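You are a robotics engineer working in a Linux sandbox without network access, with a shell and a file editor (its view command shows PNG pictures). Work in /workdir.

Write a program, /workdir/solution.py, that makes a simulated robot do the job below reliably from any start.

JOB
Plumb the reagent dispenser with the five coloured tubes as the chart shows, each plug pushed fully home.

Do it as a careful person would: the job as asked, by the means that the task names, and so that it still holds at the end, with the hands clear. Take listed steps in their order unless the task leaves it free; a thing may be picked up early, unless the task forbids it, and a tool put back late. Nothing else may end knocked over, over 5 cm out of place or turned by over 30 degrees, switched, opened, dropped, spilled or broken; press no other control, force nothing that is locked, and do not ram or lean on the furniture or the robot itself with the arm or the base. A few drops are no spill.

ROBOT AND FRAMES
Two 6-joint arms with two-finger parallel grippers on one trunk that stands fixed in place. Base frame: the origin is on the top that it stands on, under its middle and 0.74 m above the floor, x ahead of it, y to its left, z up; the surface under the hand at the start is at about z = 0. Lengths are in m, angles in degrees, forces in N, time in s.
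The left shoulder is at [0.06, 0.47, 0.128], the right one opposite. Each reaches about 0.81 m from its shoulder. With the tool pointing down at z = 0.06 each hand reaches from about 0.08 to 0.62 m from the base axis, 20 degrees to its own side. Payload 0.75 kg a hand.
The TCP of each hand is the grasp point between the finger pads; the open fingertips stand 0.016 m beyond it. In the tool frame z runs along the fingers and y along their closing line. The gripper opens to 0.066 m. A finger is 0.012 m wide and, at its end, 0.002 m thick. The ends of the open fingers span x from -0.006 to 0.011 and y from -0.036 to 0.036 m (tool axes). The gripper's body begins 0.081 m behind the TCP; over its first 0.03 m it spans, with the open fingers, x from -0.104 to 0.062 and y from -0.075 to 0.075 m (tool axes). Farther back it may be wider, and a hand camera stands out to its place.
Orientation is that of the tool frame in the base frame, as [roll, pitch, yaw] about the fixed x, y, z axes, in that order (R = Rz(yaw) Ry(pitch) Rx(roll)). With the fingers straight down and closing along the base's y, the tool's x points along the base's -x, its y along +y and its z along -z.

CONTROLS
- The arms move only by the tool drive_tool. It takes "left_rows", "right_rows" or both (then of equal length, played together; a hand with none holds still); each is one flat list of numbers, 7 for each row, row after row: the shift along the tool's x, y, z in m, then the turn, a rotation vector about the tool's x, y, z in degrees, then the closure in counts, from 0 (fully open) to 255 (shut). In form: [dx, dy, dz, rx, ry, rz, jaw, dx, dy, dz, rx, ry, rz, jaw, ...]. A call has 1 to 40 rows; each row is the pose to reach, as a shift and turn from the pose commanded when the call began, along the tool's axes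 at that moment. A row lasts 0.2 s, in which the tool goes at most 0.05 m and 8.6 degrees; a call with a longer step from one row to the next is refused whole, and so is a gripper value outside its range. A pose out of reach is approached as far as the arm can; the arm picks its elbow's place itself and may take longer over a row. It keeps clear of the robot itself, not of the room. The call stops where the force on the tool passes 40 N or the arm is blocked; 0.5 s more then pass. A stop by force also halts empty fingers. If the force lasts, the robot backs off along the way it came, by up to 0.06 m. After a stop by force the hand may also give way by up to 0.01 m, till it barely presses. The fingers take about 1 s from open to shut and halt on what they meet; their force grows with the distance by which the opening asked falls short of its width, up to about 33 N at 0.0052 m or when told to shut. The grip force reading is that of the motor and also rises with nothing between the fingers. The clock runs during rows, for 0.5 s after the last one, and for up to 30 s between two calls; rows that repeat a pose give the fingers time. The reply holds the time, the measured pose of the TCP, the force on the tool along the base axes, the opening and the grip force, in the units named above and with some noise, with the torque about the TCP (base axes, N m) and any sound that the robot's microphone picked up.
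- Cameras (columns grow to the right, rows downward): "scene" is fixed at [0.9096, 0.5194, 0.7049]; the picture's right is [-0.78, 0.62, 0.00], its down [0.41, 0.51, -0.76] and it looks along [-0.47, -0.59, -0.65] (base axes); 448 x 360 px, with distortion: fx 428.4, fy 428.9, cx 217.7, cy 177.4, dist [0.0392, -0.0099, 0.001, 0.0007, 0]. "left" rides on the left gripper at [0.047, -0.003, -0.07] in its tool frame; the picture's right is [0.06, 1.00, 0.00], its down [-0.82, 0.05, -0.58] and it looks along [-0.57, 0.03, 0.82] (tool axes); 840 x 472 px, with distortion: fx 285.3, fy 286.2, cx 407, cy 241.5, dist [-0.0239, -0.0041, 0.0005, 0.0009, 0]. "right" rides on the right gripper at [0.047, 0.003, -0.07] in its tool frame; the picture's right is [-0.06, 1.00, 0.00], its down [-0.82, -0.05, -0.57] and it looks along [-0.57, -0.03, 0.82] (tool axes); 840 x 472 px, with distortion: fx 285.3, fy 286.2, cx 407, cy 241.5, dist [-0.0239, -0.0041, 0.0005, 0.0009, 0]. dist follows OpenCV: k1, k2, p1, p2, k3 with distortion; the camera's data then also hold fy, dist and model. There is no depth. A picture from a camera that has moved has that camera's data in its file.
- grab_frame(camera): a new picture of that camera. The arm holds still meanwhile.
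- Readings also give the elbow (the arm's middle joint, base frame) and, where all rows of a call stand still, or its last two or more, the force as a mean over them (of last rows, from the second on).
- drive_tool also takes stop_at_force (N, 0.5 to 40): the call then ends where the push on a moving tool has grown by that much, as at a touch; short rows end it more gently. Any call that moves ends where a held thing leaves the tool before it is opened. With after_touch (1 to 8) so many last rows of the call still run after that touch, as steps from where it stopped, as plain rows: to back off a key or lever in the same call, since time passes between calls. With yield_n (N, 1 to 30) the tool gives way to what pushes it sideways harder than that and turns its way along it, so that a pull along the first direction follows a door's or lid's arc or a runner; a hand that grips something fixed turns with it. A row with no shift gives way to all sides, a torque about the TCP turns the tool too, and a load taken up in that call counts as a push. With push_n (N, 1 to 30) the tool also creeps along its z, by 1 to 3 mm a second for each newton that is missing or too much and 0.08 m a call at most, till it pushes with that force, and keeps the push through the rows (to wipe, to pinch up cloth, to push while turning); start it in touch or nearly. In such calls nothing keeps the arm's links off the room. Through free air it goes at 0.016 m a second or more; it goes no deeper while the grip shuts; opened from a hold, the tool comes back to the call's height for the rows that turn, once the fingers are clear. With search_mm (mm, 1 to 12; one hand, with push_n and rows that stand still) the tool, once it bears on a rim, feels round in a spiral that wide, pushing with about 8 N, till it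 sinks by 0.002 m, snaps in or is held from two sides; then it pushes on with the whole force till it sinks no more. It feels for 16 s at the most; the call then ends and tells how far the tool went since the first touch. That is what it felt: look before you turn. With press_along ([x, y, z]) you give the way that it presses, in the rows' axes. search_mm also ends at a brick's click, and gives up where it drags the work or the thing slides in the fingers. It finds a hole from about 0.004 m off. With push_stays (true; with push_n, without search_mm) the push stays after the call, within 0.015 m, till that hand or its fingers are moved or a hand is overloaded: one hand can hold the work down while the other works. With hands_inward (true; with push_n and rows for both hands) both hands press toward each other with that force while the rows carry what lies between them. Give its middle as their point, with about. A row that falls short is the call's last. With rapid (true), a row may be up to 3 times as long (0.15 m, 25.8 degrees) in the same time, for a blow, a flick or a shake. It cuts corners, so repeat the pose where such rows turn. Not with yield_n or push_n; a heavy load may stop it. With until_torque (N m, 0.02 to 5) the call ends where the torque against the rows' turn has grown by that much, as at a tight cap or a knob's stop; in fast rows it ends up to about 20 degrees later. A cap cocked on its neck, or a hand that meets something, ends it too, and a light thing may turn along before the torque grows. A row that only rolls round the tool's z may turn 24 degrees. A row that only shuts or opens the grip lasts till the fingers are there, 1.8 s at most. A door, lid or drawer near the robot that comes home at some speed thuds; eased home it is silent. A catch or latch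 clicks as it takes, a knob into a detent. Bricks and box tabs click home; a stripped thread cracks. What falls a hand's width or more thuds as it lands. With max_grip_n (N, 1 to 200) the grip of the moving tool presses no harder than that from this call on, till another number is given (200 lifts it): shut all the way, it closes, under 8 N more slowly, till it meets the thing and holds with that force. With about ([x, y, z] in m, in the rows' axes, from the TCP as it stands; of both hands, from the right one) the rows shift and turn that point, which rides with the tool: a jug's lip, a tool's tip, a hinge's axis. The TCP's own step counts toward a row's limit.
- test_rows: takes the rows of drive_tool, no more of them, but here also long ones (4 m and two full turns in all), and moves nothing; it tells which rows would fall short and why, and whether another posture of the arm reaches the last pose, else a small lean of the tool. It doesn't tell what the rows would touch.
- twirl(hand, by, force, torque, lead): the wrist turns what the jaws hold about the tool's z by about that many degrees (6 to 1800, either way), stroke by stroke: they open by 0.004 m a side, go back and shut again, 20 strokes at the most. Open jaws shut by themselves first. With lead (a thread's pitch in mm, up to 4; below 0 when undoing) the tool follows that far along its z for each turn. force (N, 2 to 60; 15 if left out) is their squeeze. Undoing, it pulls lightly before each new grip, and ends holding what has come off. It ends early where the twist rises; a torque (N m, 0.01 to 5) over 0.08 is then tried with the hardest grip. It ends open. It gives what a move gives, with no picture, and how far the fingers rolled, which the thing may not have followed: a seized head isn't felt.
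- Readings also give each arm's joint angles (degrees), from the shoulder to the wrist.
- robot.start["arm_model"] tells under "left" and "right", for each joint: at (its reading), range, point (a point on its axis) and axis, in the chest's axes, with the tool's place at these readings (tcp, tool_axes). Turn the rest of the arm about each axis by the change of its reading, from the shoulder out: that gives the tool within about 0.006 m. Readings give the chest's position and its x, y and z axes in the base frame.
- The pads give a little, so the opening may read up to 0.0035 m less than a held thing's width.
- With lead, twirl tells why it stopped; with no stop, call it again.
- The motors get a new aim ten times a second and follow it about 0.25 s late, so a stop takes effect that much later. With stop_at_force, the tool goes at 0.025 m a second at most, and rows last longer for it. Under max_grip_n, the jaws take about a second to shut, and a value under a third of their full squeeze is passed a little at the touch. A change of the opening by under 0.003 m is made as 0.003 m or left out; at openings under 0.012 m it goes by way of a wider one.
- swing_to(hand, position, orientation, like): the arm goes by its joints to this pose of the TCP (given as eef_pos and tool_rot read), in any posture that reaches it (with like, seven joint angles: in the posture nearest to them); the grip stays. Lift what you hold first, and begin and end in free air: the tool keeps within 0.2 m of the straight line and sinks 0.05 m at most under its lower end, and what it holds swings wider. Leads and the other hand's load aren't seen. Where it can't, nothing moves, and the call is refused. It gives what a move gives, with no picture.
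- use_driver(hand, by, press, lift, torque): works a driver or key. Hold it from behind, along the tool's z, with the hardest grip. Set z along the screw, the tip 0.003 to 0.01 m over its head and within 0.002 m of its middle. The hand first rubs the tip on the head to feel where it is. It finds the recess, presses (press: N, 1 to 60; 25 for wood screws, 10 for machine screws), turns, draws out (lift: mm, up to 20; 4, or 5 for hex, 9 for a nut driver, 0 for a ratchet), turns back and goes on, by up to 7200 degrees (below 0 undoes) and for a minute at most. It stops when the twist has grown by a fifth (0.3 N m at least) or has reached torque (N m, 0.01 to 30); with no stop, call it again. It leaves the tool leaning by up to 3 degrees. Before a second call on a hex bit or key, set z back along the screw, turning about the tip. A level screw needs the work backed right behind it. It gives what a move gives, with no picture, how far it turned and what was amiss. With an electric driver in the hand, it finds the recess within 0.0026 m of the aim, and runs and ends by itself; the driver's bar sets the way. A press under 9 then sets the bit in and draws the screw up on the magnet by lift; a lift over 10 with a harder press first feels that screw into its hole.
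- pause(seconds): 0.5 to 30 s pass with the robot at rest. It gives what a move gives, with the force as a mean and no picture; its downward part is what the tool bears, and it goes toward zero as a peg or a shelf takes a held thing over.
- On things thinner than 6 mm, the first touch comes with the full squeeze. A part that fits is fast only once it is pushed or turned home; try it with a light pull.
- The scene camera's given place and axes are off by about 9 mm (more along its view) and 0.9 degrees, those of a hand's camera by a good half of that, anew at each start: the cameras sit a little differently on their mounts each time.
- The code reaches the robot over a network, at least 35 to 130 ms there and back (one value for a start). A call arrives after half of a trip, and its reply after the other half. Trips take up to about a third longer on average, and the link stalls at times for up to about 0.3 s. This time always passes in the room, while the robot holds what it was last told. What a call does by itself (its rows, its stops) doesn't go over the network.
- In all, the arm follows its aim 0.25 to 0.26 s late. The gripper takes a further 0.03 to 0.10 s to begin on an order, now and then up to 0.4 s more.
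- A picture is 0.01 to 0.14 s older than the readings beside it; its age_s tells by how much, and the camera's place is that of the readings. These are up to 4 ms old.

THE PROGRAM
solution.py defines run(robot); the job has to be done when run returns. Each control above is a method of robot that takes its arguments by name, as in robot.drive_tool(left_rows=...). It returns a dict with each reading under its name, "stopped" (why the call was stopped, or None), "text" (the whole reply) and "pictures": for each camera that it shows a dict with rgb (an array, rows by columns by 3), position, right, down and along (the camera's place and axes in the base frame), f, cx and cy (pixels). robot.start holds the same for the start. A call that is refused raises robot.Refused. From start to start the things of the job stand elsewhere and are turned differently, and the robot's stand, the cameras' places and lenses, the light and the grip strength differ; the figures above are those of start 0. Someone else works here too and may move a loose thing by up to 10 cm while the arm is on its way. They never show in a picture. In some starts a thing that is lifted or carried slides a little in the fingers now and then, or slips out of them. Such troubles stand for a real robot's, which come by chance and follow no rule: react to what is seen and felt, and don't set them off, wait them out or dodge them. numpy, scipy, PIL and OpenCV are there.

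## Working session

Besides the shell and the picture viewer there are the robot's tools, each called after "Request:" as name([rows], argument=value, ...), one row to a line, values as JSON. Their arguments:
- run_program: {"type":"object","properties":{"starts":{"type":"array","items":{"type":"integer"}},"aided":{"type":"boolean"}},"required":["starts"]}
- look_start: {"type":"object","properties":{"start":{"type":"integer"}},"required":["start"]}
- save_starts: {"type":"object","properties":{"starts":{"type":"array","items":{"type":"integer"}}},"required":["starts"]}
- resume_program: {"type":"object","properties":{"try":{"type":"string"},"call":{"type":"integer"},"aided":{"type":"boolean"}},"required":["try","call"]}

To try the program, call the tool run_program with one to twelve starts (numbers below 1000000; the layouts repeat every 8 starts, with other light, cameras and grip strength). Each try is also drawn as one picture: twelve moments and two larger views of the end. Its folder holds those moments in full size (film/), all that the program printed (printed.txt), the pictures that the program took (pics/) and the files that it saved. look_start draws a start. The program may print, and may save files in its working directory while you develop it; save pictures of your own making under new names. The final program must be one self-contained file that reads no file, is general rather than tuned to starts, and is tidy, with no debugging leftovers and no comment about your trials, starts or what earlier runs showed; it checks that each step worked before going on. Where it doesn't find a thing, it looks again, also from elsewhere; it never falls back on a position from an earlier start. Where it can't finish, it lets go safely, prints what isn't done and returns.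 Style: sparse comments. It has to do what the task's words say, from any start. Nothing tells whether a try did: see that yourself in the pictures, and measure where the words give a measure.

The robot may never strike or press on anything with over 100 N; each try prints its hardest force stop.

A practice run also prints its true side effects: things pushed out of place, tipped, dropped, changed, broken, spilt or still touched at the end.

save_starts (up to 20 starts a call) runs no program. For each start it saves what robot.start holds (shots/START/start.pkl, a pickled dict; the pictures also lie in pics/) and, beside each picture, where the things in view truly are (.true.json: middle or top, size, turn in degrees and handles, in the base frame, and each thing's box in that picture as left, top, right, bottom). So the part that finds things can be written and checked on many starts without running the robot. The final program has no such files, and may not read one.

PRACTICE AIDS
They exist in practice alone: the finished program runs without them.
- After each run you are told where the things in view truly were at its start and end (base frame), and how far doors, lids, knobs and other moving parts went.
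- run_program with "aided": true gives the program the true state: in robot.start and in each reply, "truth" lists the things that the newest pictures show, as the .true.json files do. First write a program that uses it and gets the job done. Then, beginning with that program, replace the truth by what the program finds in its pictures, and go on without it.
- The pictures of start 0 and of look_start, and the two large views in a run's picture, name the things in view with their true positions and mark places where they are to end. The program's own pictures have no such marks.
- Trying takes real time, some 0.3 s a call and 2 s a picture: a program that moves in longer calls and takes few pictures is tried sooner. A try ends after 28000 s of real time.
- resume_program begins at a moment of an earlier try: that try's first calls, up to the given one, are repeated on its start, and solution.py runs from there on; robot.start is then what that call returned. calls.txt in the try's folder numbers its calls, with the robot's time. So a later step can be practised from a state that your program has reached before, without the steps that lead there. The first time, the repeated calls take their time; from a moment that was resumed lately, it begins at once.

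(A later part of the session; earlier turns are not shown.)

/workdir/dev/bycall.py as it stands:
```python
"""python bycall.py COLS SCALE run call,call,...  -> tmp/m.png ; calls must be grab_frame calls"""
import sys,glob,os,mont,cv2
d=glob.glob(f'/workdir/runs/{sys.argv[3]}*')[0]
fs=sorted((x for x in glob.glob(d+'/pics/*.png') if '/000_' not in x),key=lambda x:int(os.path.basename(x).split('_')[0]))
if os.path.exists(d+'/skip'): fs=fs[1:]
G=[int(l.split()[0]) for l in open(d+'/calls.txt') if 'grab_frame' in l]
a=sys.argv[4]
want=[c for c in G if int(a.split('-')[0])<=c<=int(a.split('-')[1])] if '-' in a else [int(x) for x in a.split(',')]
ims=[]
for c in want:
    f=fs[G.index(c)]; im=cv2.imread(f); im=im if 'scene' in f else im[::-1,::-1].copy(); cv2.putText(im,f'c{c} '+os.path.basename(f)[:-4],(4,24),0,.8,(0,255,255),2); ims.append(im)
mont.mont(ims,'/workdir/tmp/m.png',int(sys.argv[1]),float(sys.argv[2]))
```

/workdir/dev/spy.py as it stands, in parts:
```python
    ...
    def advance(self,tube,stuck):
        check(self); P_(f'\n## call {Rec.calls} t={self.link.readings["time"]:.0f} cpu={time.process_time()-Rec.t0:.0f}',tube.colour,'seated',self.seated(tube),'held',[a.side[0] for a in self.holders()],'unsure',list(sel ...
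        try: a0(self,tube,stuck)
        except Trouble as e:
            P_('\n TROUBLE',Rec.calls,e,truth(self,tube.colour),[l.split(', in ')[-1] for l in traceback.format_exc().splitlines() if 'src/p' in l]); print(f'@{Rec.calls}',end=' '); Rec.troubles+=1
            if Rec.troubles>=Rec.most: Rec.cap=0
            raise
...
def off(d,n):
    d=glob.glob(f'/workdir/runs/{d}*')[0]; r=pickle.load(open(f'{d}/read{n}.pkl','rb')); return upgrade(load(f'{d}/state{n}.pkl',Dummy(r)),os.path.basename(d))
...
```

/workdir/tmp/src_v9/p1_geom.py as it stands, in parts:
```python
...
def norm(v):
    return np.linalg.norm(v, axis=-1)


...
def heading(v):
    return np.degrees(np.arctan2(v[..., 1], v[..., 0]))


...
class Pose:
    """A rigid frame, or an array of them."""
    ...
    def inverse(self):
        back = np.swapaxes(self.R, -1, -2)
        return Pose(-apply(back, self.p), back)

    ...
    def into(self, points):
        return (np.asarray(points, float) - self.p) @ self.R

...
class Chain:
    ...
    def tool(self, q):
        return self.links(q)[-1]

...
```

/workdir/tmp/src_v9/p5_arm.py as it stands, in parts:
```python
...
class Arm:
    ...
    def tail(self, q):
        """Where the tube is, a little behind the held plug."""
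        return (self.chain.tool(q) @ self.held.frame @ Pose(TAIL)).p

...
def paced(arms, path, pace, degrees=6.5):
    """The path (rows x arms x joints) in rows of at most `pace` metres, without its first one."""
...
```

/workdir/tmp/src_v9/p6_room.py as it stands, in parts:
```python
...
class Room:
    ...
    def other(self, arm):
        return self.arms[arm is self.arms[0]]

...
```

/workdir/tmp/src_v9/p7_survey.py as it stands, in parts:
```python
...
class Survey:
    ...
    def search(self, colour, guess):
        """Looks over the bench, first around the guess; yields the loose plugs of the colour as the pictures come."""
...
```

Request:
run_program(starts=[80,81,82,83,84,85,86], aided=true)

```text
start 80: the program ran to its end; ended at 1009 s after 672 calls; force stops 0; side effects: plumb yellow tube a is still touched; plumb yellow tube b is still touched; plumb yellow tube is still touched; picture: runs/058_start80/film.png
truly, at the start (base frame, m): red tube middle [0.557, -0.225, 0.005]; red plug middle [0.486, -0.119, 0.008], turned -143.0 degrees; red plug middle [0.468, -0.147, 0.007], turned 134.0 degrees; yellow tube middle [0.462, 0.119, 0.003]; yellow plug middle [0.506, 0.009, 0.007], turned -62.0 degrees; yellow plug middle [0.471, 0.001, 0.007], turned -86.0 degrees; blue tube middle [0.562, 0.24, 0.003]; blue plug middle [0.581, 0.153, 0.007], turned -86.0 degrees; blue plug middle [0.545, 0.153, 0.007], turned -86.0 degrees; green tube middle [0.56, 0.034, 0.003]; green plug middle [0.587, -0.045, 0.007], turned -82.0 degrees; green plug middle [0.551, -0.049, 0.007], turned -72.0 degrees; orange tube middle [0.555, -0.241, 0.006]; orange plug middle [0.6, -0.163, 0.008], turned 153.0 degrees; orange plug middle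 [0.566, -0.154, 0.008], turned 158.0 degrees; rinse bottle middle [0.375, -0.157, 0.064], turned 90.0 degrees
truly, at the end (base frame, m): red tube middle [0.41, -0.154, 0.172]; red plug middle [0.375, -0.292, 0.129], turned -60.0 degrees; red plug middle [0.375, -0.036, 0.07], turned -130.0 degrees; yellow tube middle [0.418, -0.044, 0.39]; yellow plug middle [0.527, -0.069, 0.523], turned 82.0 degrees; yellow plug middle [0.412, -0.038, 0.188], turned 54.0 degrees; blue tube middle [0.383, -0.091, 0.168]; blue plug middle [0.375, -0.072, 0.07], turned -90.0 degrees; blue plug middle [0.375, -0.156, 0.129], turned -18.0 degrees; green tube middle [0.56, 0.034, 0.003]; green plug middle [0.587, -0.045, 0.007], turned -82.0 degrees; green plug middle [0.551, -0.049, 0.007], turned -72.0 degrees; orange tube middle [0.404, 0.186, 0.128]; orange plug middle [0.375, 0.222, 0.116], turned -65.0 degrees; orange plug middle [0.375, 0.142, 0.082], turned -7.0 degrees; rinse bottle middle [0.375, -0.157, 0.064], turned 90.0 degrees
@450 yellow tube: a pose is out of reach
<c473 the arm did not get to its pose: stopped in row 24 (left hand): the held thing left the tool; the commanded pose is now the measured one> @473 yellow tube: the arm did not get to its pose: stopped in row 24 (left hand): the held thing left the tool; the commanded pose is now the measured one
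<LAG c511 12> @512 yellow tube: a hand is held back
<LAG c554 14> @555 yellow tube: a hand is held back
@555 yellow tube: no clear way to the ports
<LAG c619 18> @621 yellow tube: a hand is held back
<LAG c624 18> @626 yellow tube: a hand is held back
<LAG c670 15> @672 yellow tube: a hand is held back
@672 yellow tube: no clear way to the ports
CAP
MB 542 calls 672 cpu 363 pecks [1, 1, 1, 1, 1, 1] homes [1.0, -0.3, 0.3, 0.1, -0.0, -0.4]

start 81: the program ran to its end; ended at 1075 s after 704 calls; force stops 0; side effects: none; picture: runs/058_start81/film.png
truly, at the start (base frame, m): red tube middle [0.206, -0.223, 0.004]; red plug middle [0.25, -0.11, 0.007], turned -16.0 degrees; red plug middle [0.219, -0.098, 0.007], turned -13.0 degrees; yellow tube middle [0.262, 0.153, 0.003]; yellow plug middle [0.252, 0.033, 0.007], turned -48.0 degrees; yellow plug middle [0.219, 0.048, 0.007], turned -128.0 degrees; blue tube middle [0.327, 0.291, 0.003]; blue plug middle [0.333, 0.202, 0.007], turned -93.0 degrees; blue plug middle [0.298, 0.207, 0.007], turned -144.0 degrees; green tube middle [0.268, 0.034, 0.003]; green plug middle [0.243, -0.032, 0.007], turned -37.0 degrees; green plug middle [0.207, -0.025, 0.007], turned -123.0 degrees; orange tube middle [0.279, -0.289, 0.003]; orange plug middle [0.322, -0.211, 0.007], turned -96.0 degrees; orange plug middle [0.296, -0.204, 0.007], turned -120.0 degrees; rinse bottle middle [0.125, -0.107, 0.064], turned 90.0 degrees
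truly, at the end (base frame, m): red tube middle [0.118, -0.098, 0.181]; red plug middle [0.126, -0.243, 0.129], turned -90.0 degrees; red plug middle [0.125, 0.014, 0.07], turned -97.0 degrees; yellow tube middle [0.173, -0.071, 0.141]; yellow plug middle [0.125, 0.05, 0.07], turned -179.0 degrees; yellow plug middle [0.125, -0.175, 0.129], turned -144.0 degrees; blue tube middle [0.138, -0.043, 0.171]; blue plug middle [0.125, -0.022, 0.07], turned -124.0 degrees; blue plug middle [0.125, -0.107, 0.129], turned -60.0 degrees; green tube middle [0.115, 0.111, 0.147]; green plug middle [0.125, 0.152, 0.082], turned 6.0 degrees; green plug middle [0.125, 0.086, 0.07], turned -33.0 degrees; orange tube middle [0.145, 0.247, 0.117]; orange plug middle [0.125, 0.272, 0.116], turned -103.0 degrees; orange plug middle [0.125, 0.192, 0.082], turned -71.0 degrees; buffer bottle middle [0.125, -0.243, 0.064], turned 90.0 degrees
gauge 3 [0.4, 0.0, -0.0, -0.6, 0.0, -0.3, -0.0, -0.4, -0.2, -0.2]
All five tubes are plumbed.
MB 537 calls 704 cpu 126 pecks [1, 1, 1, 1, 1, 1, 1, 1, 1, 1] homes [0.4, -0.1, 0.1, 0.0, 0.1, -0.0, 0.0, -0.1, 0.1, 0.3, 0.4, 0.0, -0.0, 0.0, -0.0, -0.4, -0.2, -0.6, -0.3, -0.2]

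start 82: the program ran to its end; ended at 1184 s after 794 calls; force stops 0; side effects: none; picture: runs/058_start82/film.png
truly, at the start (base frame, m): red tube middle [0.478, -0.254, 0.003]; red plug middle [0.501, -0.132, 0.007], turned -81.0 degrees; red plug middle [0.465, -0.131, 0.007], turned -81.0 degrees; yellow tube middle [0.48, 0.136, 0.003]; yellow plug middle [0.51, 0.022, 0.007], turned -68.0 degrees; yellow plug middle [0.475, 0.018, 0.007], turned -93.0 degrees; blue tube middle [0.556, 0.274, 0.003]; blue plug middle [0.562, 0.186, 0.007], turned -94.0 degrees; blue plug middle [0.527, 0.191, 0.007], turned -94.0 degrees; green tube middle [0.584, -0.021, 0.003]; green plug middle [0.574, -0.105, 0.007], turned -107.0 degrees; green plug middle [0.54, -0.093, 0.007], turned -98.0 degrees; orange tube middle [0.604, -0.29, 0.003]; orange plug middle [0.592, -0.202, 0.007], turned -63.0 degrees; orange plug middle [0.558, -0.214, 0.007], turned -67.0 degrees; rinse bottle middle [0.375, -0.157, 0.064], turned 90.0 degrees
truly, at the end (base frame, m): red tube middle [0.425, -0.167, 0.135]; red plug middle [0.376, -0.293, 0.129], turned -90.0 degrees; red plug middle [0.375, -0.036, 0.07], turned -139.0 degrees; yellow tube middle [0.423, -0.113, 0.159]; yellow plug middle [0.375, 0.0, 0.07], turned -56.0 degrees; yellow plug middle [0.376, -0.225, 0.129], turned -89.0 degrees; blue tube middle [0.382, -0.093, 0.172]; blue plug middle [0.375, -0.072, 0.07], turned -107.0 degrees; blue plug middle [0.375, -0.158, 0.129], turned -43.0 degrees; green tube middle [0.366, 0.071, 0.095]; green plug middle [0.375, 0.036, 0.07], turned -56.0 degrees; green plug middle [0.375, 0.102, 0.082], turned -120.0 degrees; orange tube middle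 [0.399, 0.192, 0.119]; orange plug middle [0.375, 0.222, 0.116], turned -99.0 degrees; orange plug middle [0.375, 0.142, 0.082], turned -101.0 degrees; buffer bottle middle [0.376, -0.293, 0.064], turned 90.0 degrees
<LAG c668 17> @670 green tube: a hand is held back
gauge 6 [-0.2, -0.3, -0.3, 0.2, -0.4, 0.3, -0.5, 0.1, -0.5, -0.6]
All five tubes are plumbed.
MB 537 calls 794 cpu 154 pecks [1, 1, 1, 2, 1, 1, 1, 1, 1, 1] homes [0.2, -0.3, -0.0, -0.5, -0.0, -0.1, 0.0, 0.3, 0.2, -0.5, -0.2, -0.3, -0.6, -0.3, 0.2, -0.4, 0.1, 0.3, -0.5, -0.5]

start 83: the program ran to its end; ended at 1226 s after 806 calls; force stops 0; side effects: none; picture: runs/058_start83/film.png
truly, at the start (base frame, m): red tube middle [0.484, -0.177, 0.003]; red plug middle [0.508, -0.055, 0.007], turned -81.0 degrees; red plug middle [0.472, -0.053, 0.007], turned -81.0 degrees; yellow tube middle [0.495, 0.207, 0.003]; yellow plug middle [0.494, 0.085, 0.007], turned -153.0 degrees; yellow plug middle [0.461, 0.099, 0.007], turned -173.0 degrees; blue tube middle [0.544, 0.256, 0.003]; blue plug middle [0.559, 0.169, 0.007], turned -88.0 degrees; blue plug middle [0.523, 0.17, 0.007], turned -88.0 degrees; green tube middle [0.566, 0.011, 0.003]; green plug middle [0.582, -0.072, 0.007], turned -90.0 degrees; green plug middle [0.546, -0.07, 0.007], turned -81.0 degrees; orange tube middle [0.564, -0.338, 0.003]; orange plug middle [0.567, -0.25, 0.007], turned -74.0 degrees; orange plug middle [0.531, -0.256, 0.007], turned -77.0 degrees; tubing chart middle [0.188, 0.148, 0.133], turned 89.0 degrees
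truly, at the end (base frame, m): red tube middle [0.432, -0.166, 0.138]; red plug middle [0.375, -0.293, 0.129], turned -90.0 degrees; red plug middle [0.375, -0.036, 0.07], turned -129.0 degrees; yellow tube middle [0.426, -0.111, 0.16]; yellow plug middle [0.375, 0.0, 0.07], turned -33.0 degrees; yellow plug middle [0.375, -0.224, 0.129], turned -82.0 degrees; blue tube middle [0.377, -0.094, 0.171]; blue plug middle [0.375, -0.072, 0.07], turned -76.0 degrees; blue plug middle [0.375, -0.157, 0.129], turned -51.0 degrees; green tube middle [0.389, 0.079, 0.138]; green plug middle [0.375, 0.102, 0.082], turned 1.0 degrees; green plug middle [0.375, 0.036, 0.07], turned -79.0 degrees; orange tube middle [0.374, 0.169, 0.178]; orange plug middle [0.375, 0.143, 0.082], turned -95.0 degrees; orange plug middle [0.375, 0.222, 0.116], turned -130.0 degrees; buffer bottle middle [0.375, -0.293, 0.064], turned 90.0 degrees
gauge 6 [-0.1, -0.1, 0.2, 0.1, 0.1, 0.1, None, 0.3, -0.1, 0.2]
All five tubes are plumbed.
MB 530 calls 806 cpu 149 pecks [1, 1, 1, 1, 1, 1, 1, 1, 1, 1] homes [0.5, 0.2, 0.1, -0.4, 0.1, 0.1, 0.0, 0.1, 0.1, 0.7, -0.1, -0.1, -0.1, 0.2, 0.1, 0.1, 0.7, 0.1, -0.2, 0.3, 0.2]

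start 84: the program ran to its end; ended at 1130 s after 791 calls; force stops 0; side effects: none; picture: runs/058_start84/film.png
truly, at the start (base frame, m): red tube middle [0.474, -0.253, 0.003]; red plug middle [0.497, -0.131, 0.007], turned -85.0 degrees; red plug middle [0.461, -0.13, 0.007], turned -78.0 degrees; yellow tube middle [0.49, 0.08, 0.003]; yellow plug middle [0.503, -0.041, 0.007], turned -94.0 degrees; yellow plug middle [0.468, -0.031, 0.007], turned -122.0 degrees; blue tube middle [0.532, 0.146, 0.003]; blue plug middle [0.56, 0.062, 0.007], turned -80.0 degrees; blue plug middle [0.524, 0.058, 0.007], turned -81.0 degrees; green tube middle [0.57, 0.021, 0.003]; green plug middle [0.6, -0.044, 0.007], turned -91.0 degrees; green plug middle [0.564, -0.044, 0.007], turned -174.0 degrees; orange tube middle [0.525, -0.28, 0.003]; orange plug middle [0.555, -0.197, 0.007], turned -93.0 degrees; orange plug middle [0.519, -0.191, 0.007], turned -94.0 degrees; tubing chart middle [0.205, -0.007, 0.133], turned 87.0 degrees
truly, at the end (base frame, m): red tube middle [0.426, -0.167, 0.144]; red plug middle [0.376, -0.293, 0.129], turned -95.0 degrees; red plug middle [0.375, -0.036, 0.07], turned -136.0 degrees; yellow tube middle [0.356, -0.113, 0.127]; yellow plug middle [0.375, -0.225, 0.129], turned -66.0 degrees; yellow plug middle [0.375, 0.0, 0.07], turned -45.0 degrees; blue tube middle [0.384, -0.095, 0.168]; blue plug middle [0.375, -0.072, 0.07], turned -75.0 degrees; blue plug middle [0.375, -0.157, 0.129], turned -31.0 degrees; green tube middle [0.369, 0.073, 0.1]; green plug middle [0.375, 0.102, 0.082], turned -84.0 degrees; green plug middle [0.375, 0.036, 0.07], turned -155.0 degrees; orange tube middle [0.387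, 0.166, 0.173]; orange plug middle [0.375, 0.142, 0.082], turned -94.0 degrees; orange plug middle [0.375, 0.222, 0.116], turned -147.0 degrees; buffer bottle middle [0.376, -0.293, 0.064], turned 90.0 degrees
@116 orange tube: the plug in nozzle is not home
@638 green tube: the plug is no longer where it was
gauge 4 [0.4, -0.2, None, 0.4, 0.4, 0.4, -0.2, 0.5, -0.3, -0.2]
All five tubes are plumbed.
MB 522 calls 791 cpu 141 pecks [1, 1, 1, 1, 2, 1, 1, 1, 1, 2] homes [1.5, 0.0, 0.0, 0.1, 0.3, 0.1, 0.1, 0.0, -0.1, 0.3, -0.5, 0.1, 0.4, -0.2, -0.3, 0.4, 0.4, 0.5, 0.4, -0.2, -0.2]

start 85: the program ran to its end; ended at 1191 s after 801 calls; force stops 0; side effects: none; picture: runs/058_start85/film.png
truly, at the start (base frame, m): red tube middle [0.478, -0.282, 0.003]; red plug middle [0.487, -0.159, 0.007], turned -74.0 degrees; red plug middle [0.451, -0.161, 0.007], turned -74.0 degrees; yellow tube middle [0.5, 0.025, 0.003]; yellow plug middle [0.508, -0.09, 0.007], turned -127.0 degrees; yellow plug middle [0.465, -0.093, 0.007], turned -97.0 degrees; blue tube middle [0.583, 0.234, 0.003]; blue plug middle [0.605, 0.148, 0.007], turned -84.0 degrees; blue plug middle [0.569, 0.146, 0.007], turned -83.0 degrees; green tube middle [0.575, 0.033, 0.003]; green plug middle [0.535, -0.049, 0.007], turned -123.0 degrees; green plug middle [0.49, 0.011, 0.007], turned 52.0 degrees; orange tube middle [0.566, -0.215, 0.003]; orange plug middle [0.58, -0.127, 0.007], turned -82.0 degrees; orange plug middle [0.544, -0.129, 0.007], turned -85.0 degrees; dye bottle middle [0.375, -0.225, 0.064], turned 90.0 degrees
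truly, at the end (base frame, m): red tube middle [0.429, -0.166, 0.143]; red plug middle [0.375, -0.293, 0.129], turned -92.0 degrees; red plug middle [0.375, -0.036, 0.07], turned -129.0 degrees; yellow tube middle [0.429, -0.112, 0.15]; yellow plug middle [0.375, 0.0, 0.07], turned -111.0 degrees; yellow plug middle [0.375, -0.225, 0.129], turned -67.0 degrees; blue tube middle [0.397, -0.13, 0.122]; blue plug middle [0.375, -0.157, 0.129], turned -85.0 degrees; blue plug middle [0.375, -0.072, 0.07], turned -89.0 degrees; green tube middle [0.356, 0.087, 0.087]; green plug middle [0.375, 0.102, 0.082], turned -50.0 degrees; green plug middle [0.375, 0.036, 0.07], turned 126.0 degrees; orange tube middle [0.418, 0.187, 0.136]; orange plug middle [0.375, 0.142, 0.082], turned 60.0 degrees; orange plug middle [0.375, 0.222, 0.116], turned 60.0 degrees; buffer bottle middle [0.375, -0.293, 0.064], turned 90.0 degrees
@497 yellow tube: a pose is out of reach
gauge 6 [0.6, -0.1, 0.3, 0.3, 0.2, -0.1, None, 0.2, 0.0, 0.3]
All five tubes are plumbed.
MB 534 calls 801 cpu 147 pecks [1, 1, 1, 1, 1, 1, 1, 1, 2, 1] homes [0.3, -0.0, -0.2, -0.2, 0.5, 0.2, -0.3, 0.0, 0.1, 0.3, 0.7, 0.3, 0.5, -0.1, 0.3, 0.2, 0.2, -0.1, 0.3, 0.0]

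start 86: the program ran to its end; ended at 1069 s after 705 calls; force stops 0; side effects: none; picture: runs/058_start86/film.png
truly, at the start (base frame, m): red tube middle [0.257, -0.205, 0.003]; red plug middle [0.249, -0.079, 0.007], turned -96.0 degrees; red plug middle [0.213, -0.093, 0.007], turned -87.0 degrees; yellow tube middle [0.263, 0.14, 0.003]; yellow plug middle [0.242, 0.024, 0.007], turned -66.0 degrees; yellow plug middle [0.209, 0.033, 0.007], turned -129.0 degrees; blue tube middle [0.329, 0.245, 0.004]; blue plug middle [0.32, 0.152, 0.007], turned -105.0 degrees; blue plug middle [0.262, 0.185, 0.011], turned 168.0 degrees; green tube middle [0.303, 0.082, 0.003]; green plug middle [0.32, 0.001, 0.007], turned -132.0 degrees; green plug middle [0.285, -0.001, 0.007], turned -91.0 degrees; orange tube middle [0.268, -0.218, 0.006]; orange plug middle [0.307, -0.14, 0.007], turned 83.0 degrees; orange plug middle [0.272, -0.128, 0.007], turned 77.0 degrees; rinse bottle middle [0.125, -0.107, 0.064], turned 90.0 degrees
truly, at the end (base frame, m): red tube middle [0.136, -0.1, 0.196]; red plug middle [0.125, -0.243, 0.129], turned -65.0 degrees; red plug middle [0.125, 0.014, 0.07], turned -119.0 degrees; yellow tube middle [0.138, -0.055, 0.197]; yellow plug middle [0.125, 0.05, 0.07], turned 179.0 degrees; yellow plug middle [0.125, -0.175, 0.129], turned 165.0 degrees; blue tube middle [0.143, -0.044, 0.169]; blue plug middle [0.125, -0.022, 0.07], turned -130.0 degrees; green tube middle [0.128, 0.112, 0.15]; green plug middle [0.125, 0.152, 0.082], turned 1.0 degrees; green plug middle [0.125, 0.086, 0.07], turned 8.0 degrees; orange tube middle [0.129, 0.219, 0.179]; orange plug middle [0.125, 0.192, 0.082], turned -75.0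 degrees; orange plug middle [0.125, 0.272, 0.116], turned -119.0 degrees; buffer bottle middle [0.126, -0.243, 0.064], turned 90.0 degrees; dye bottle middle [0.125, -0.175, 0.064], turned 90.0 degrees
<c527 the arm did not get to its pose: it fell short> <c679 the arm did not get to its pose: it fell short> <c683 the arm did not get to its pose: it fell short> gauge 4 [-0.3, -0.2, 0.5, 0.4, -0.3, -0.4, -0.5, -0.2, -0.1, 0.0]
All five tubes are plumbed.
MB 571 calls 705 cpu 144 pecks [1, 1, 1, 1, 1, 1, 1, 1, 1, 1] homes [0.2, 0.2, 0.2, -0.4, 0.1, -0.1, -0.0, -0.0, 0.1, 0.2, -0.3, -0.2, -0.5, -0.2, -0.1, 0.5, 0.4, -0.3, 0.0, -0.4]
```

```bash
cd /workdir; sed -n '/yellow seated/,$p' runs/058_start80/log.txt | cut -c1-330 | grep -v "^$" | head -90
```

```text
## call 408 t=583 cpu=80 yellow seated [] held [] unsure [] 
 <drag l c413 209 deepest 13> follow 98 [ 0.9  0.9  2.   1.9 -0.6 -2.2] tilt 90
 <drag l c416 787 deepest 17> follow 99 [-0.6 -0.1 -0.4  1.4 -0.1 -2.3] tilt 88
 <drag l c418 615 deepest 18> <drag l c421 710 deepest 13> held l 100 gap 0.0148 pad [ 0.4 -0.  -1.4] lean 51.7 chg 0.6 0.5 -52/0.58 T -53/127
## call 423 t=601 cpu=82 yellow seated [] held ['l'] unsure [] 
 hanging want [0.11 0.03 0.07] at [0.119 0.039 0.05 ] held l [0.117 0.009 0.471] [ 0.11 -0.38  0.92] tilt 11 cost 15.9 lean 65 clear 16
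 hanging want [0.11 0.06 0.07] at [0.117 0.05  0.072] held l [0.107 0.029 0.491] [ 0.1  -0.38  0.92] tilt 13 cost 4.1 lean 47 clear 16
 follow 107 [ 2.9  1.4 -0.8 -0.8  5.6 -0.4] tilt 8
 follow 108 [ 0.4  1.4 -0.7  0.3  2.1  2.1] tilt 6
 follow 109 [14.4  4.2  0.9  0.5 -2.3  3.1] tilt 8
 TROUBLE 450 a pose is out of reach [([0.096, 0.211, 0.118], -66.0, 40), ([0.106, 0.031, 0.492], -75.0, 158)] ['advance', 'catch', 'take_hanging', 'close_in', 'settle', 'slide', 'straight']
## call 450 t=651 cpu=92 yellow seated [] held ['l'] unsure [] 
 hanging want [0.11 0.03 0.1 ] at [0.131 0.014 0.075] held l [0.095 0.001 0.497] [-0.27 -0.51  0.82] tilt 7 cost 1.9 lean 53 clear 16
 follow 113 [ 2.6 -0.3 -1.  -1.3  0.6  3.3] tilt 6
 <drag r c462 170 deepest 8> follow 114 [-1.7 -0.   0.9  0.1  1.8 -0.4] tilt 4
 follow 115 [0.1 0.6 0.3 0.  0.3 0.3] tilt 4
 held l 116 gap 0.0148 pad [ 0.4 -0.  -1.6] lean 52.0 chg 0.2 0.5 -52/0.60 T -93/-52
 held r 117 gap 0.0148 pad [-2.9 -0.1 -0.8] lean 52.2 chg 0.7 0.9 52/0.62 T 53/61
## call 471 t=676 cpu=97 yellow seated [] held ['l', 'r'] unsure [] 
 <DRIVE c473 the arm did not get to its pose: stopped in row 24 (left hand): the held thing left the tool; the commanded pose is now the measured one>
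 TROUBLE 473 the arm did not get to its pose: stopped in row 24 (left hand): the held thing left the tool; the commanded pose is now the measured one [([0.132, 0.013, 0.079], -62.0, 5), ([0.056, 0.223, 0.054], -24.0, 42)] ['advance', 'hand_over', 'lay_down', 'follow', 'drive']
## call 475 t=692 cpu=98 yellow seated [] held ['r'] unsure [] 
 hanging want [ 0.11 -0.03  0.1 ] at [ 0.029 -0.045  0.156] held r [ 0.153 -0.064  0.48 ] [ 0.65 -0.53  0.54] tilt 22 cost 9.8 lean 59 clear 11
 hanging want [ 0.11 -0.03  0.1 ] at [ 0.113 -0.024  0.096] held r [ 0.235 -0.045  0.419] [ 0.66 -0.53  0.54] tilt 27 cost 2.9 lean 53 clear 11
 follow 124 [ 1.5 -1.  -2.3 -8.4  0.4 -3.5] tilt 19
 follow 125 [ -1.1   1.2   2.3   8.1  16.6 -53.8] tilt 19
 follow 126 [-0.8  0.5  0.4  1.9  1.4 -1.2] tilt 20
 held l 127 gap 0.0148 pad [-3.4  0.  -1. ] lean 51.1 chg 0.6 1.8 50/0.64 T 28/54
 held r 128 gap 0.0148 pad [-3.1 -0.1 -0.7] lean 51.9 chg 0.2 0.3 50/0.53 T 53/74
## call 506 t=744 cpu=106 yellow seated [] held ['l', 'r'] unsure [] 
 <LAG c508 9> <LAG c509 11> <OFF c509 [ 0.3 -0.3  0.1 -0.2 -0.3  0.3] [-0.1  1.4 -0.8  0.3  0.3 -1. ] > <LAG c511 12>
 TROUBLE 512 a hand is held back [([0.236, -0.048, 0.422], 83.0, 123), ([0.113, -0.018, 0.092], 61.0, 21)] ['advance', 'carry', 'creep']
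## call 512 t=756 cpu=109 yellow seated [] held ['l', 'r'] unsure [] STUCK
## call 514 t=758 cpu=109 yellow seated [] held ['r'] unsure [] 
 hanging want [ 0.11 -0.03  0.13] at [ 0.036 -0.041  0.195] held r [ 0.15  -0.065  0.518] [ 0.65 -0.54  0.53] tilt 21 cost 7.6 lean 59 clear 11
 hanging want [ 0.11 -0.03  0.1 ] at [ 0.11  -0.033  0.099] held r [ 0.224 -0.057  0.424] [ 0.65 -0.54  0.53] tilt 14 cost 3.4 lean 53 clear 14
 follow 137 [ 0.1  0.9 -0.5 10.7  2.3 -4.4] tilt 20
 follow 138 [-0.7  1.1  0.2 -0.1 -0.4 -0.5] tilt 20
 follow 139 [-0.4  0.4  0.   0.9  1.1 -0.2] tilt 20
 held l 140 gap 0.0141 pad [-3.4  0.  -0.7] lean 52.1 chg 0.7 0.7 52/0.62 T 40/53
 held r 141 gap 0.0148 pad [-2.5 -0.1 -0.8] lean 49.6 chg 0.6 2.3 49/0.54 T 49/74
## call 549 t=808 cpu=116 yellow seated [] held ['l', 'r'] unsure [] 
 <LAG c552 9> <LAG c553 11> <LAG c554 14> <LAG c555 9>
 TROUBLE 555 a hand is held back [([0.225, -0.058, 0.425], 82.0, 122), ([0.111, -0.023, 0.092], 41.0, 20)] ['advance', 'carry', 'creep']
## call 555 t=819 cpu=120 yellow seated [] held ['l', 'r'] unsure [] 
 TROUBLE 555 no clear way to the ports [([0.225, -0.058, 0.425], 82.0, 122), ([0.111, -0.023, 0.092], 41.0, 20)] ['advance', 'carry']
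## call 555 t=819 cpu=220 yellow seated [] held ['l', 'r'] unsure [] STUCK
## call 557 t=852 cpu=220 yellow seated [] held ['r'] unsure [] 
 hanging want [ 0.11 -0.03  0.13] at [ 0.034 -0.037  0.194] held r [ 0.151 -0.063  0.518] [ 0.68 -0.5   0.54] tilt 25 cost 5.5 lean 53 clear 10
 hanging want [ 0.11 -0.06  0.17] at [ 0.112 -0.066  0.167] held r [ 0.228 -0.088  0.497] [ 0.68 -0.51  0.53] tilt 15 cost 3.3 lean 53 clear 9
 follow 149 [-0.5  4.   4.9  7.6  2.8 -7.9] tilt 20
 follow 150 [-0.8  1.1  0.3 -0.2 -0.1 -0.2] tilt 19
 follow 151 [-0.3 -0.2  0.4  0.4  0.   0.4] tilt 20
 held l 152 gap 0.0144 pad [-3.1 -0.   1.4] lean 51.8 chg 0.6 1.2 51/0.54 T 35/54
 held r 153 gap 0.0148 pad [-2.4 -0.1 -0.9] lean 49.4 chg 0.2 0.2 49/0.55 T 60
## call 591 t=898 cpu=227 yellow seated [] held ['l', 'r'] unsure [] 
 <LAG c618 10> <LAG c619 18> <OFF c619 [ 1.4 -0.5 -0.9 -0.2  0.3  0.4] [ 0.9  1.1  0.  -0.1 -0.1 -0.4] >
 TROUBLE 621 a hand is held back [([0.233, -0.094, 0.498], 82.0, 122), ([0.112, -0.058, 0.171], 32.0, 32)] ['advance', 'carry', 'creep']
## call 621 t=940 cpu=231 yellow seated [] held ['l', 'r'] unsure [] 
 <LAG c623 11> <LAG c624 18> <OFF c624 [ 0.6 -0.9 -0.4  0.2 -0.4 -0.2] [-0.1  1.2  0.5 -0.1 -0.  -0.3] > <LAG c626 8>
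 TROUBLE 626 a hand is held back [([0.233, -0.096, 0.497], 81.0, 122), ([0.116, -0.053, 0.166], 33.0, 33)] ['advance', 'carry', 'creep']
## call 626 t=950 cpu=235 yellow seated [] held ['l', 'r'] unsure [] STUCK
 <LAG c628 10>
## call 628 t=952 cpu=235 yellow seated [] held ['r'] unsure [] 
 hanging want [ 0.11 -0.03  0.13] at [ 0.037 -0.041  0.194] held r [ 0.152 -0.063  0.519] [ 0.68 -0.5   0.54] tilt 10 cost 4.2 lean 53 clear 16
 follow 159 [-0.1 -1.7  0.3 -0.8 -0.8 -9.9] tilt 11
 follow 160 [-0.3  1.3  0.1  0.6 -0.3 -0.9] tilt 10
 follow 161 [-0.2  0.5  0.3 -1.6 -1.1 -2.7] tilt 11
 held l 162 gap 0.0129 pad [-2.1 -0.3 -1.2] lean 55.7 chg 1.8 2.7 58/0.54 T 56/72
 held r 163 gap 0.0144 pad [-3.5 -0.2 -0.2] lean 49.5 chg 1.4 0.1 51/0.56 T 53/68
## call 654 t=982 cpu=240 yellow seated [] held ['l', 'r'] unsure [] 
 <LAG c670 15> <OFF c670 [ 1.4 -0.1 -0.6 -0.1  0.4  0.1] [ 0.6  0.9  0.   0.1 -0.2 -0.7] >
 TROUBLE 672 a hand is held back [([0.152, -0.069, 0.523], 82.0, 123), ([0.037, -0.038, 0.188], 54.0, 7)] ['advance', 'carry', 'creep']
## call 672 t=1009 cpu=244 yellow seated [] held ['l', 'r'] unsure [] 
 TROUBLE 672 no clear way to the ports [([0.152, -0.069, 0.523], 82.0, 123), ([0.037, -0.038, 0.188], 54.0, 7)] ['advance', 'carry']
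## call 672 t=1009 cpu=363 yellow seated [] held ['l', 'r'] unsure [] STUCK
```

View /workdir/runs/058_start80/film.png

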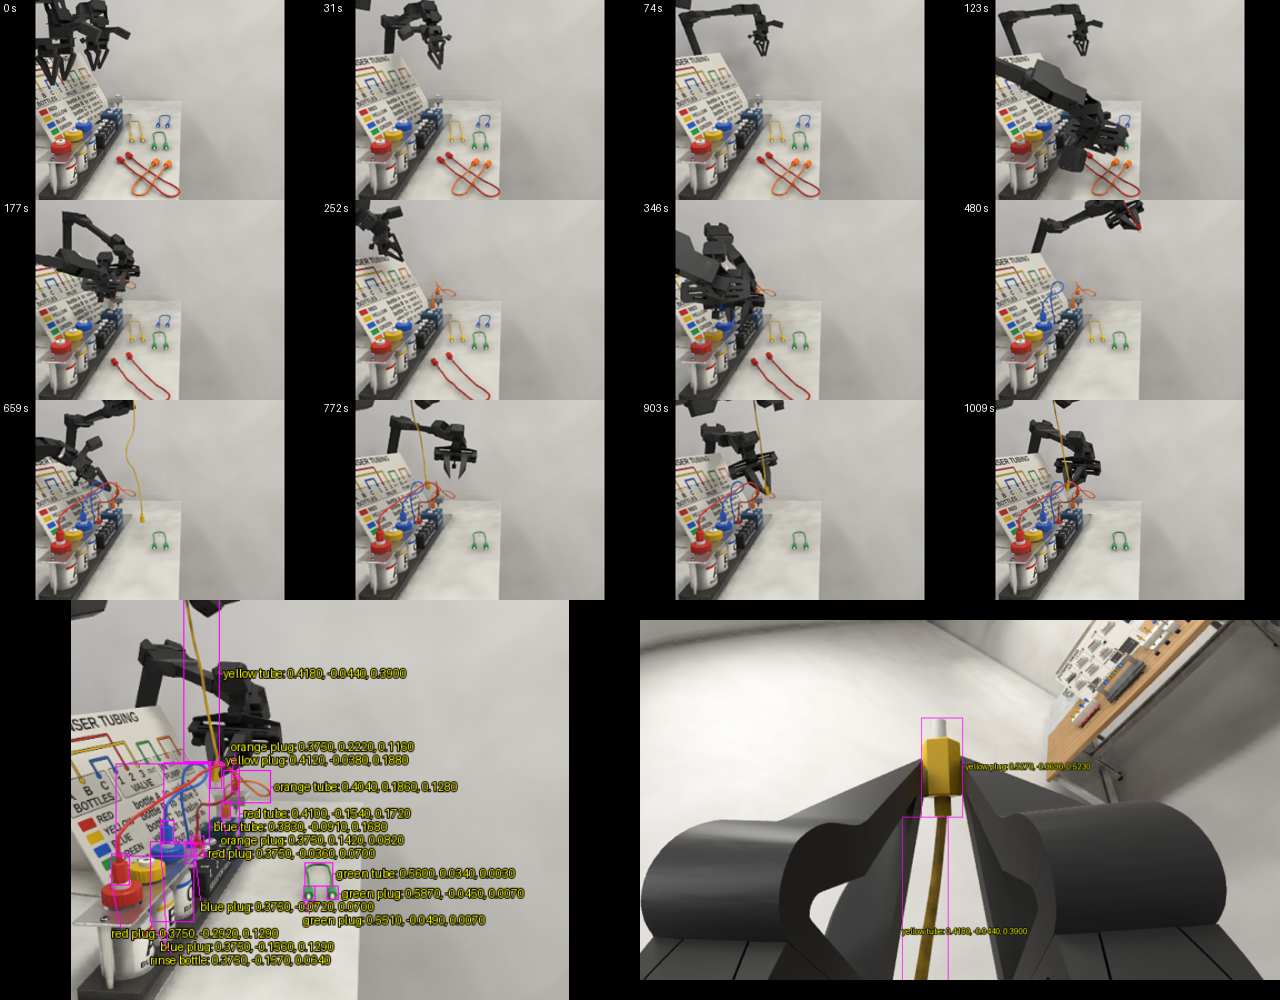

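```bash
cd /workdir/dev && python bycall.py 4 0.52 058_start80 440-506
```

```text
(no output)
```

View /workdir/tmp/m.png

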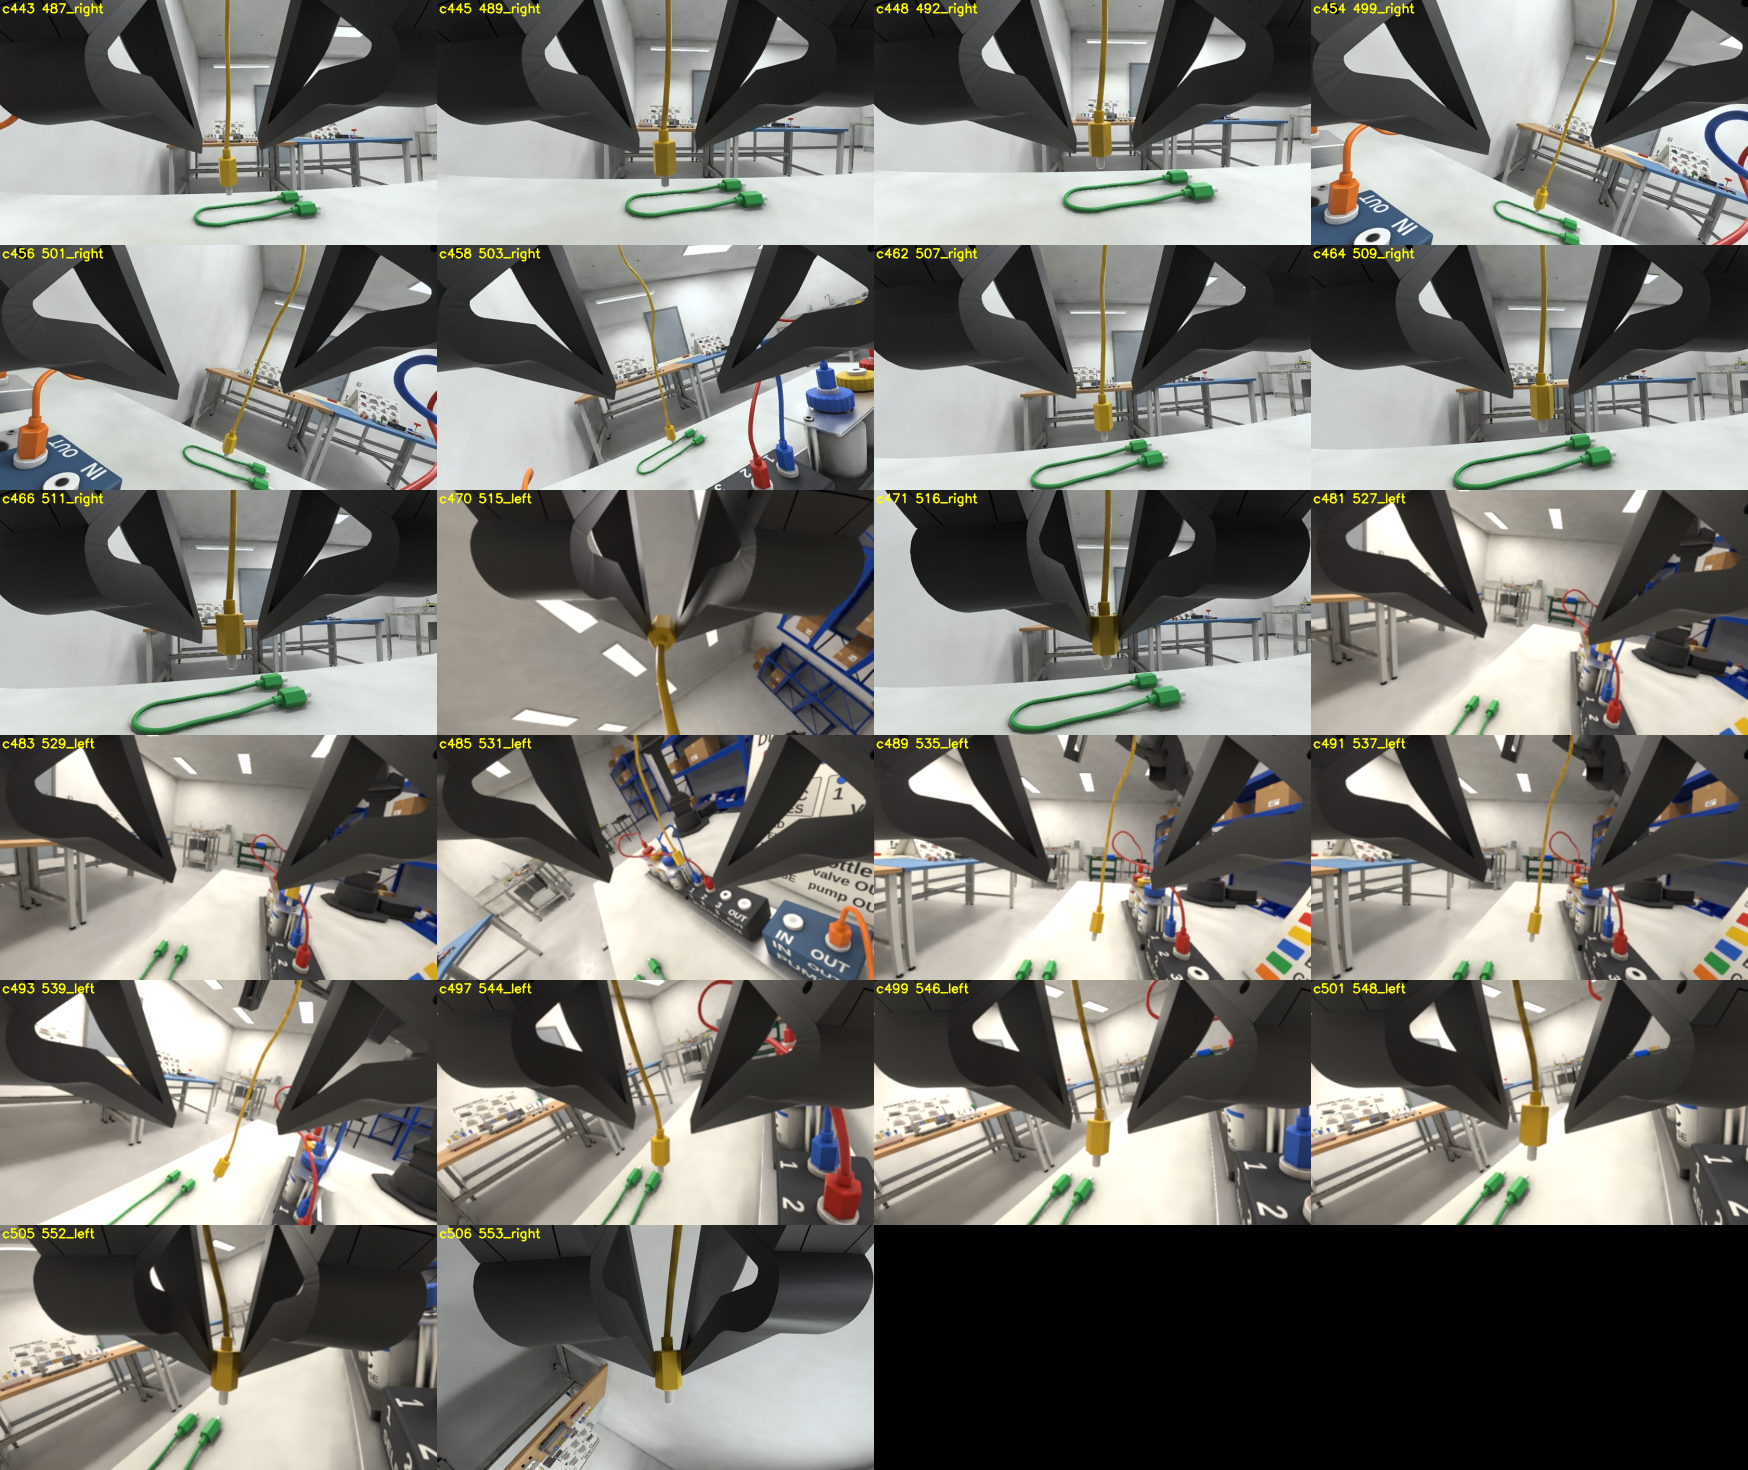

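```bash
cd /workdir/dev && cat > k28.py <<'E'
"""hand-overs: where the tube leads from the hand that keeps it"""
import sys
from spy import *
class Stop(Exception): pass
def follow(arms,path,pace=0):
    a=arms[0]; o=job.room.other(a)
    if len(arms)>1: raise Stop
    p=core.paced(arms,np.concatenate([[[a.q]],path]),.03,30)[:,0]; T=a.tail(p)
    lead=o.tool.into(T); own=(a.chain.tool(p).inverse()@Pose(o.tail(o.q))).p
    I=np.linspace(0,len(p)-1,7).astype(int)
    print('   keeper',o.side[0],'at',o.tool.p.round(2),'hd',round(heading(o.tool.R[:,2])),'end',T[-1].round(2),'lead',' '.join('%.0f,%.0f,%.0f'%tuple(lead[i]*100) for i in I),'span',round(norm(T-o.tail(o.q)).max(),2),'/',round(tube.tether,2)); raise Stop
core.follow=follow
for r in sys.argv[1:]:
  for d in sorted(glob.glob('/workdir/runs/'+r+'*')):
    txt=open(d+'/log.txt').read()
    for m in re.finditer(r"## call (\d+) t=\d+ cpu=\d+ (\w+) seated \[\] held \['l', 'r'\] unsure \[\] \n([^#]*)#[^\n]*\n([^#]*)",txt):
        if 'laid' not in m[3] and 'lay_down' not in m[3]: continue
        job=off(os.path.basename(d),int(m[1])); tube=[t for t in job.tubes if t.colour==m[2]][0]
        h=re.search(r'hanging want (\[.*?\]) at (\[.*?\])',m[4])
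        print(d[-11:],m[1],m[2],h and (h[1],h[2]))
        try: job.advance(tube,False)
        except Stop: pass
        except Exception as e: print(repr(e))
E
python k28.py 058 055 041 2>&1 | cut -c1-230; python - <<'E'
import glob,re,numpy as np
L={'red':.428,'yellow':.403,'blue':.295,'green':.281,'orange':.292}
rows=[]
for f in sorted(glob.glob('/workdir/runs/0[345]*/log.txt')):
    col=None;first=True
    for l in open(f):
        if l.startswith('## call'): col=l.split()[5]; call=l.split()[2]; first=True
        m=re.search(r'hanging want \[(.*?)\] at \[(.*?)\] held (.) \[(.*?)\] \[(.*?)\]',l)
        if m:
            w,a,h,ax=(np.array(m[k].split(),float) for k in (1,2,4,5)); rows.append((np.linalg.norm(a-h)-L[col],f[14:25],call,col,(a-w).round(3),first,ax[2])); first=False
d=np.array([r[0] for r in rows]); print(len(d),np.percentile(d,[0,1,5,25,50,75,95,100]).round(3))
for r in sorted(rows,key=lambda r:r[0])[:32]: print(round(r[0],3),*r[1:])
E
```

```text
058_start80 471 yellow ('[ 0.11 -0.03  0.1 ]', '[ 0.029 -0.045  0.156]')
   keeper r at [0.13 0.02 0.08] hd -6 end [0.08 0.33 0.04] lead -28,-1,-23 -17,1,-21 -10,9,-18 -8,17,-16 -10,27,-16 -5,30,-11 7,31,-4 span 0.34 / 0.36
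058_start82 606 green ('[0.11 0.09 0.1 ]', '[0.138 0.092 0.128]')
   keeper l at [0.1  0.1  0.15] hd -36 end [ 0.12 -0.03  0.05] lead -19,1,-10 -19,-0,-1 -17,-2,8 -14,-1,9 -14,0,15 -9,-2,13 -0,-10,13 span 0.2 / 0.2
058_start83 622 green ('[0.11 0.06 0.13]', '[0.153 0.102 0.178]')
   keeper l at [0.13 0.06 0.16] hd 0 end [0.12 0.   0.05] lead -19,-4,-5 -15,-4,-2 -14,-1,2 -10,-1,4 -2,-3,8 4,-3,8 11,-5,1 span 0.17 / 0.2
058_start85 306 orange ('[0.11 0.09 0.07]', '[0.071 0.067 0.099]')
   keeper l at [0.01 0.06 0.13] hd -134 end [0.07 0.03 0.04] lead -12,3,-15 -14,1,-11 -15,-5,-6 -14,-3,-3 -6,2,-3 2,5,-1 10,5,2 span 0.18 / 0.2
058_start85 654 green ('[0.14 0.06 0.07]', '[0.166 0.041 0.095]')
   keeper r at [0.16 0.06 0.12] hd 11 end [0.13 0.21 0.05] lead -20,3,-6 -18,8,-4 -16,14,-2 -14,15,-3 -5,17,-1 0,17,1 6,15,2 span 0.19 / 0.2
055_start72 447 yellow ('[0.11 0.03 0.07]', '[0.11  0.009 0.06 ]')
   keeper l at [0.11 0.02 0.09] hd -88 end [ 0.13 -0.17  0.04] lead -30,-0,-18 -19,1,-11 -13,4,-4 -16,11,6 -13,13,16 -8,15,23 -8,1,19 span 0.32 / 0.35
055_start74 596 green ('[0.11 0.06 0.13]', '[0.16  0.075 0.161]')
   keeper l at [0.11 0.04 0.13] hd -14 end [ 0.11 -0.06  0.04] lead -18,-5,-8 -18,-7,-3 -15,-9,4 -10,-5,9 -4,-4,12 4,-6,12 9,-8,6 span 0.18 / 0.19
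055_start75 585 green ('[0.11 0.09 0.1 ]', '[0.114 0.068 0.129]')
   keeper l at [0.1  0.09 0.16] hd -75 end [ 0.12 -0.03  0.05] lead -15,-1,-13 -14,2,-8 -15,5,-1 -18,7,6 -16,6,13 -11,0,16 -3,-2,15 span 0.2 / 0.2
041_start56 347 yellow ('[0.14 0.03 0.07]', '[0.156 0.004 0.059]')
   keeper l at [0.11 0.03 0.09] hd -82 end [ 0.13 -0.21  0.04] lead -31,1,-18 -26,7,-8 -23,10,3 -18,11,14 -16,9,26 -12,7,28 -10,-1,22 span 0.35 / 0.35
041_start58 442 green ('[0.11 0.06 0.1 ]', '[0.131 0.094 0.112]')
   keeper l at [0.11 0.05 0.13] hd -10 end [ 0.06 -0.06  0.05] lead -18,-4,-10 -19,-5,-4 -17,-9,3 -11,-13,6 -3,-16,3 5,-16,2 11,-9,1 span 0.19 / 0.19
1088 [-0.19  -0.073 -0.064 -0.02  -0.007  0.002  0.017  0.134]
-0.19 031_start12 650 green [0.071 0.005 0.147] True 0.03
-0.104 031_start12 677 green [ 0.009 -0.013  0.072] True -0.01
-0.08 031_start12 1202 blue [-0.047  0.091  0.049] True 0.01
-0.08 031_start13 1176 yellow [0.071 0.04  0.035] True 0.0
-0.079 031_start13 1116 yellow [0.074 0.041 0.038] True -0.0
-0.077 031_start13 1096 yellow [0.074 0.043 0.037] True -0.0
-0.076 031_start13 1196 yellow [0.071 0.041 0.032] True -0.0
-0.074 031_start12 1081 blue [ 0.058 -0.02   0.042] True -0.02
-0.074 031_start13 1136 yellow [0.077 0.039 0.031] True -0.0
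-0.073 031_start13 1248 yellow [ 0.008 -0.009  0.   ] False 0.01
-0.073 031_start13 369 green [0.016 0.019 0.035] True -0.0
-0.073 031_start12 1081 blue [-0.002  0.     0.   ] False -0.03
-0.073 031_start12 1081 blue [ 0.     0.002 -0.002] False -0.04
-0.073 031_start13 1156 yellow [0.075 0.041 0.032] True -0.0
-0.072 031_start13 1248 yellow [0.065 0.04  0.029] True 0.01
-0.072 031_start13 1222 yellow [ 0.005 -0.014 -0.004] False 0.0
-0.072 031_start13 1222 yellow [0.074 0.043 0.031] True 0.0
-0.072 031_start12 1105 blue [ 0.053 -0.019  0.037] True -0.02
-0.071 031_start12 1105 blue [ 0.003 -0.003 -0.001] False -0.03
-0.071 031_start13 1196 yellow [ 0.009  0.003 -0.002] False 0.0
-0.071 031_start12 1302 blue [-0.015  0.092  0.035] True 0.0
-0.071 031_start13 541 yellow [0.033 0.009 0.035] True -0.0
-0.07 031_start12 1283 blue [-0.017  0.094  0.036] True -0.0
-0.07 031_start12 1243 blue [-0.038  0.085  0.035] True 0.01
-0.069 031_start13 541 yellow [-0.003 -0.001 -0.003] False -0.0
-0.069 031_start12 1223 blue [-0.038  0.086  0.037] True -0.0
-0.069 031_start12 1263 blue [-0.019  0.091  0.035] True 0.01
-0.068 031_start13 574 yellow [-0.006  0.005  0.005] False 0.15
-0.068 031_start13 541 yellow [0.003 0.005 0.   ] False -0.01
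-0.067 031_start13 312 green [-0.011 -0.011  0.034] True 0.05
-0.066 030_start3/ 330 green [-0.008 -0.002  0.036] True 0.02
-0.066 031_start13 369 green [-0.008 -0.004 -0.007] False -0.0
```

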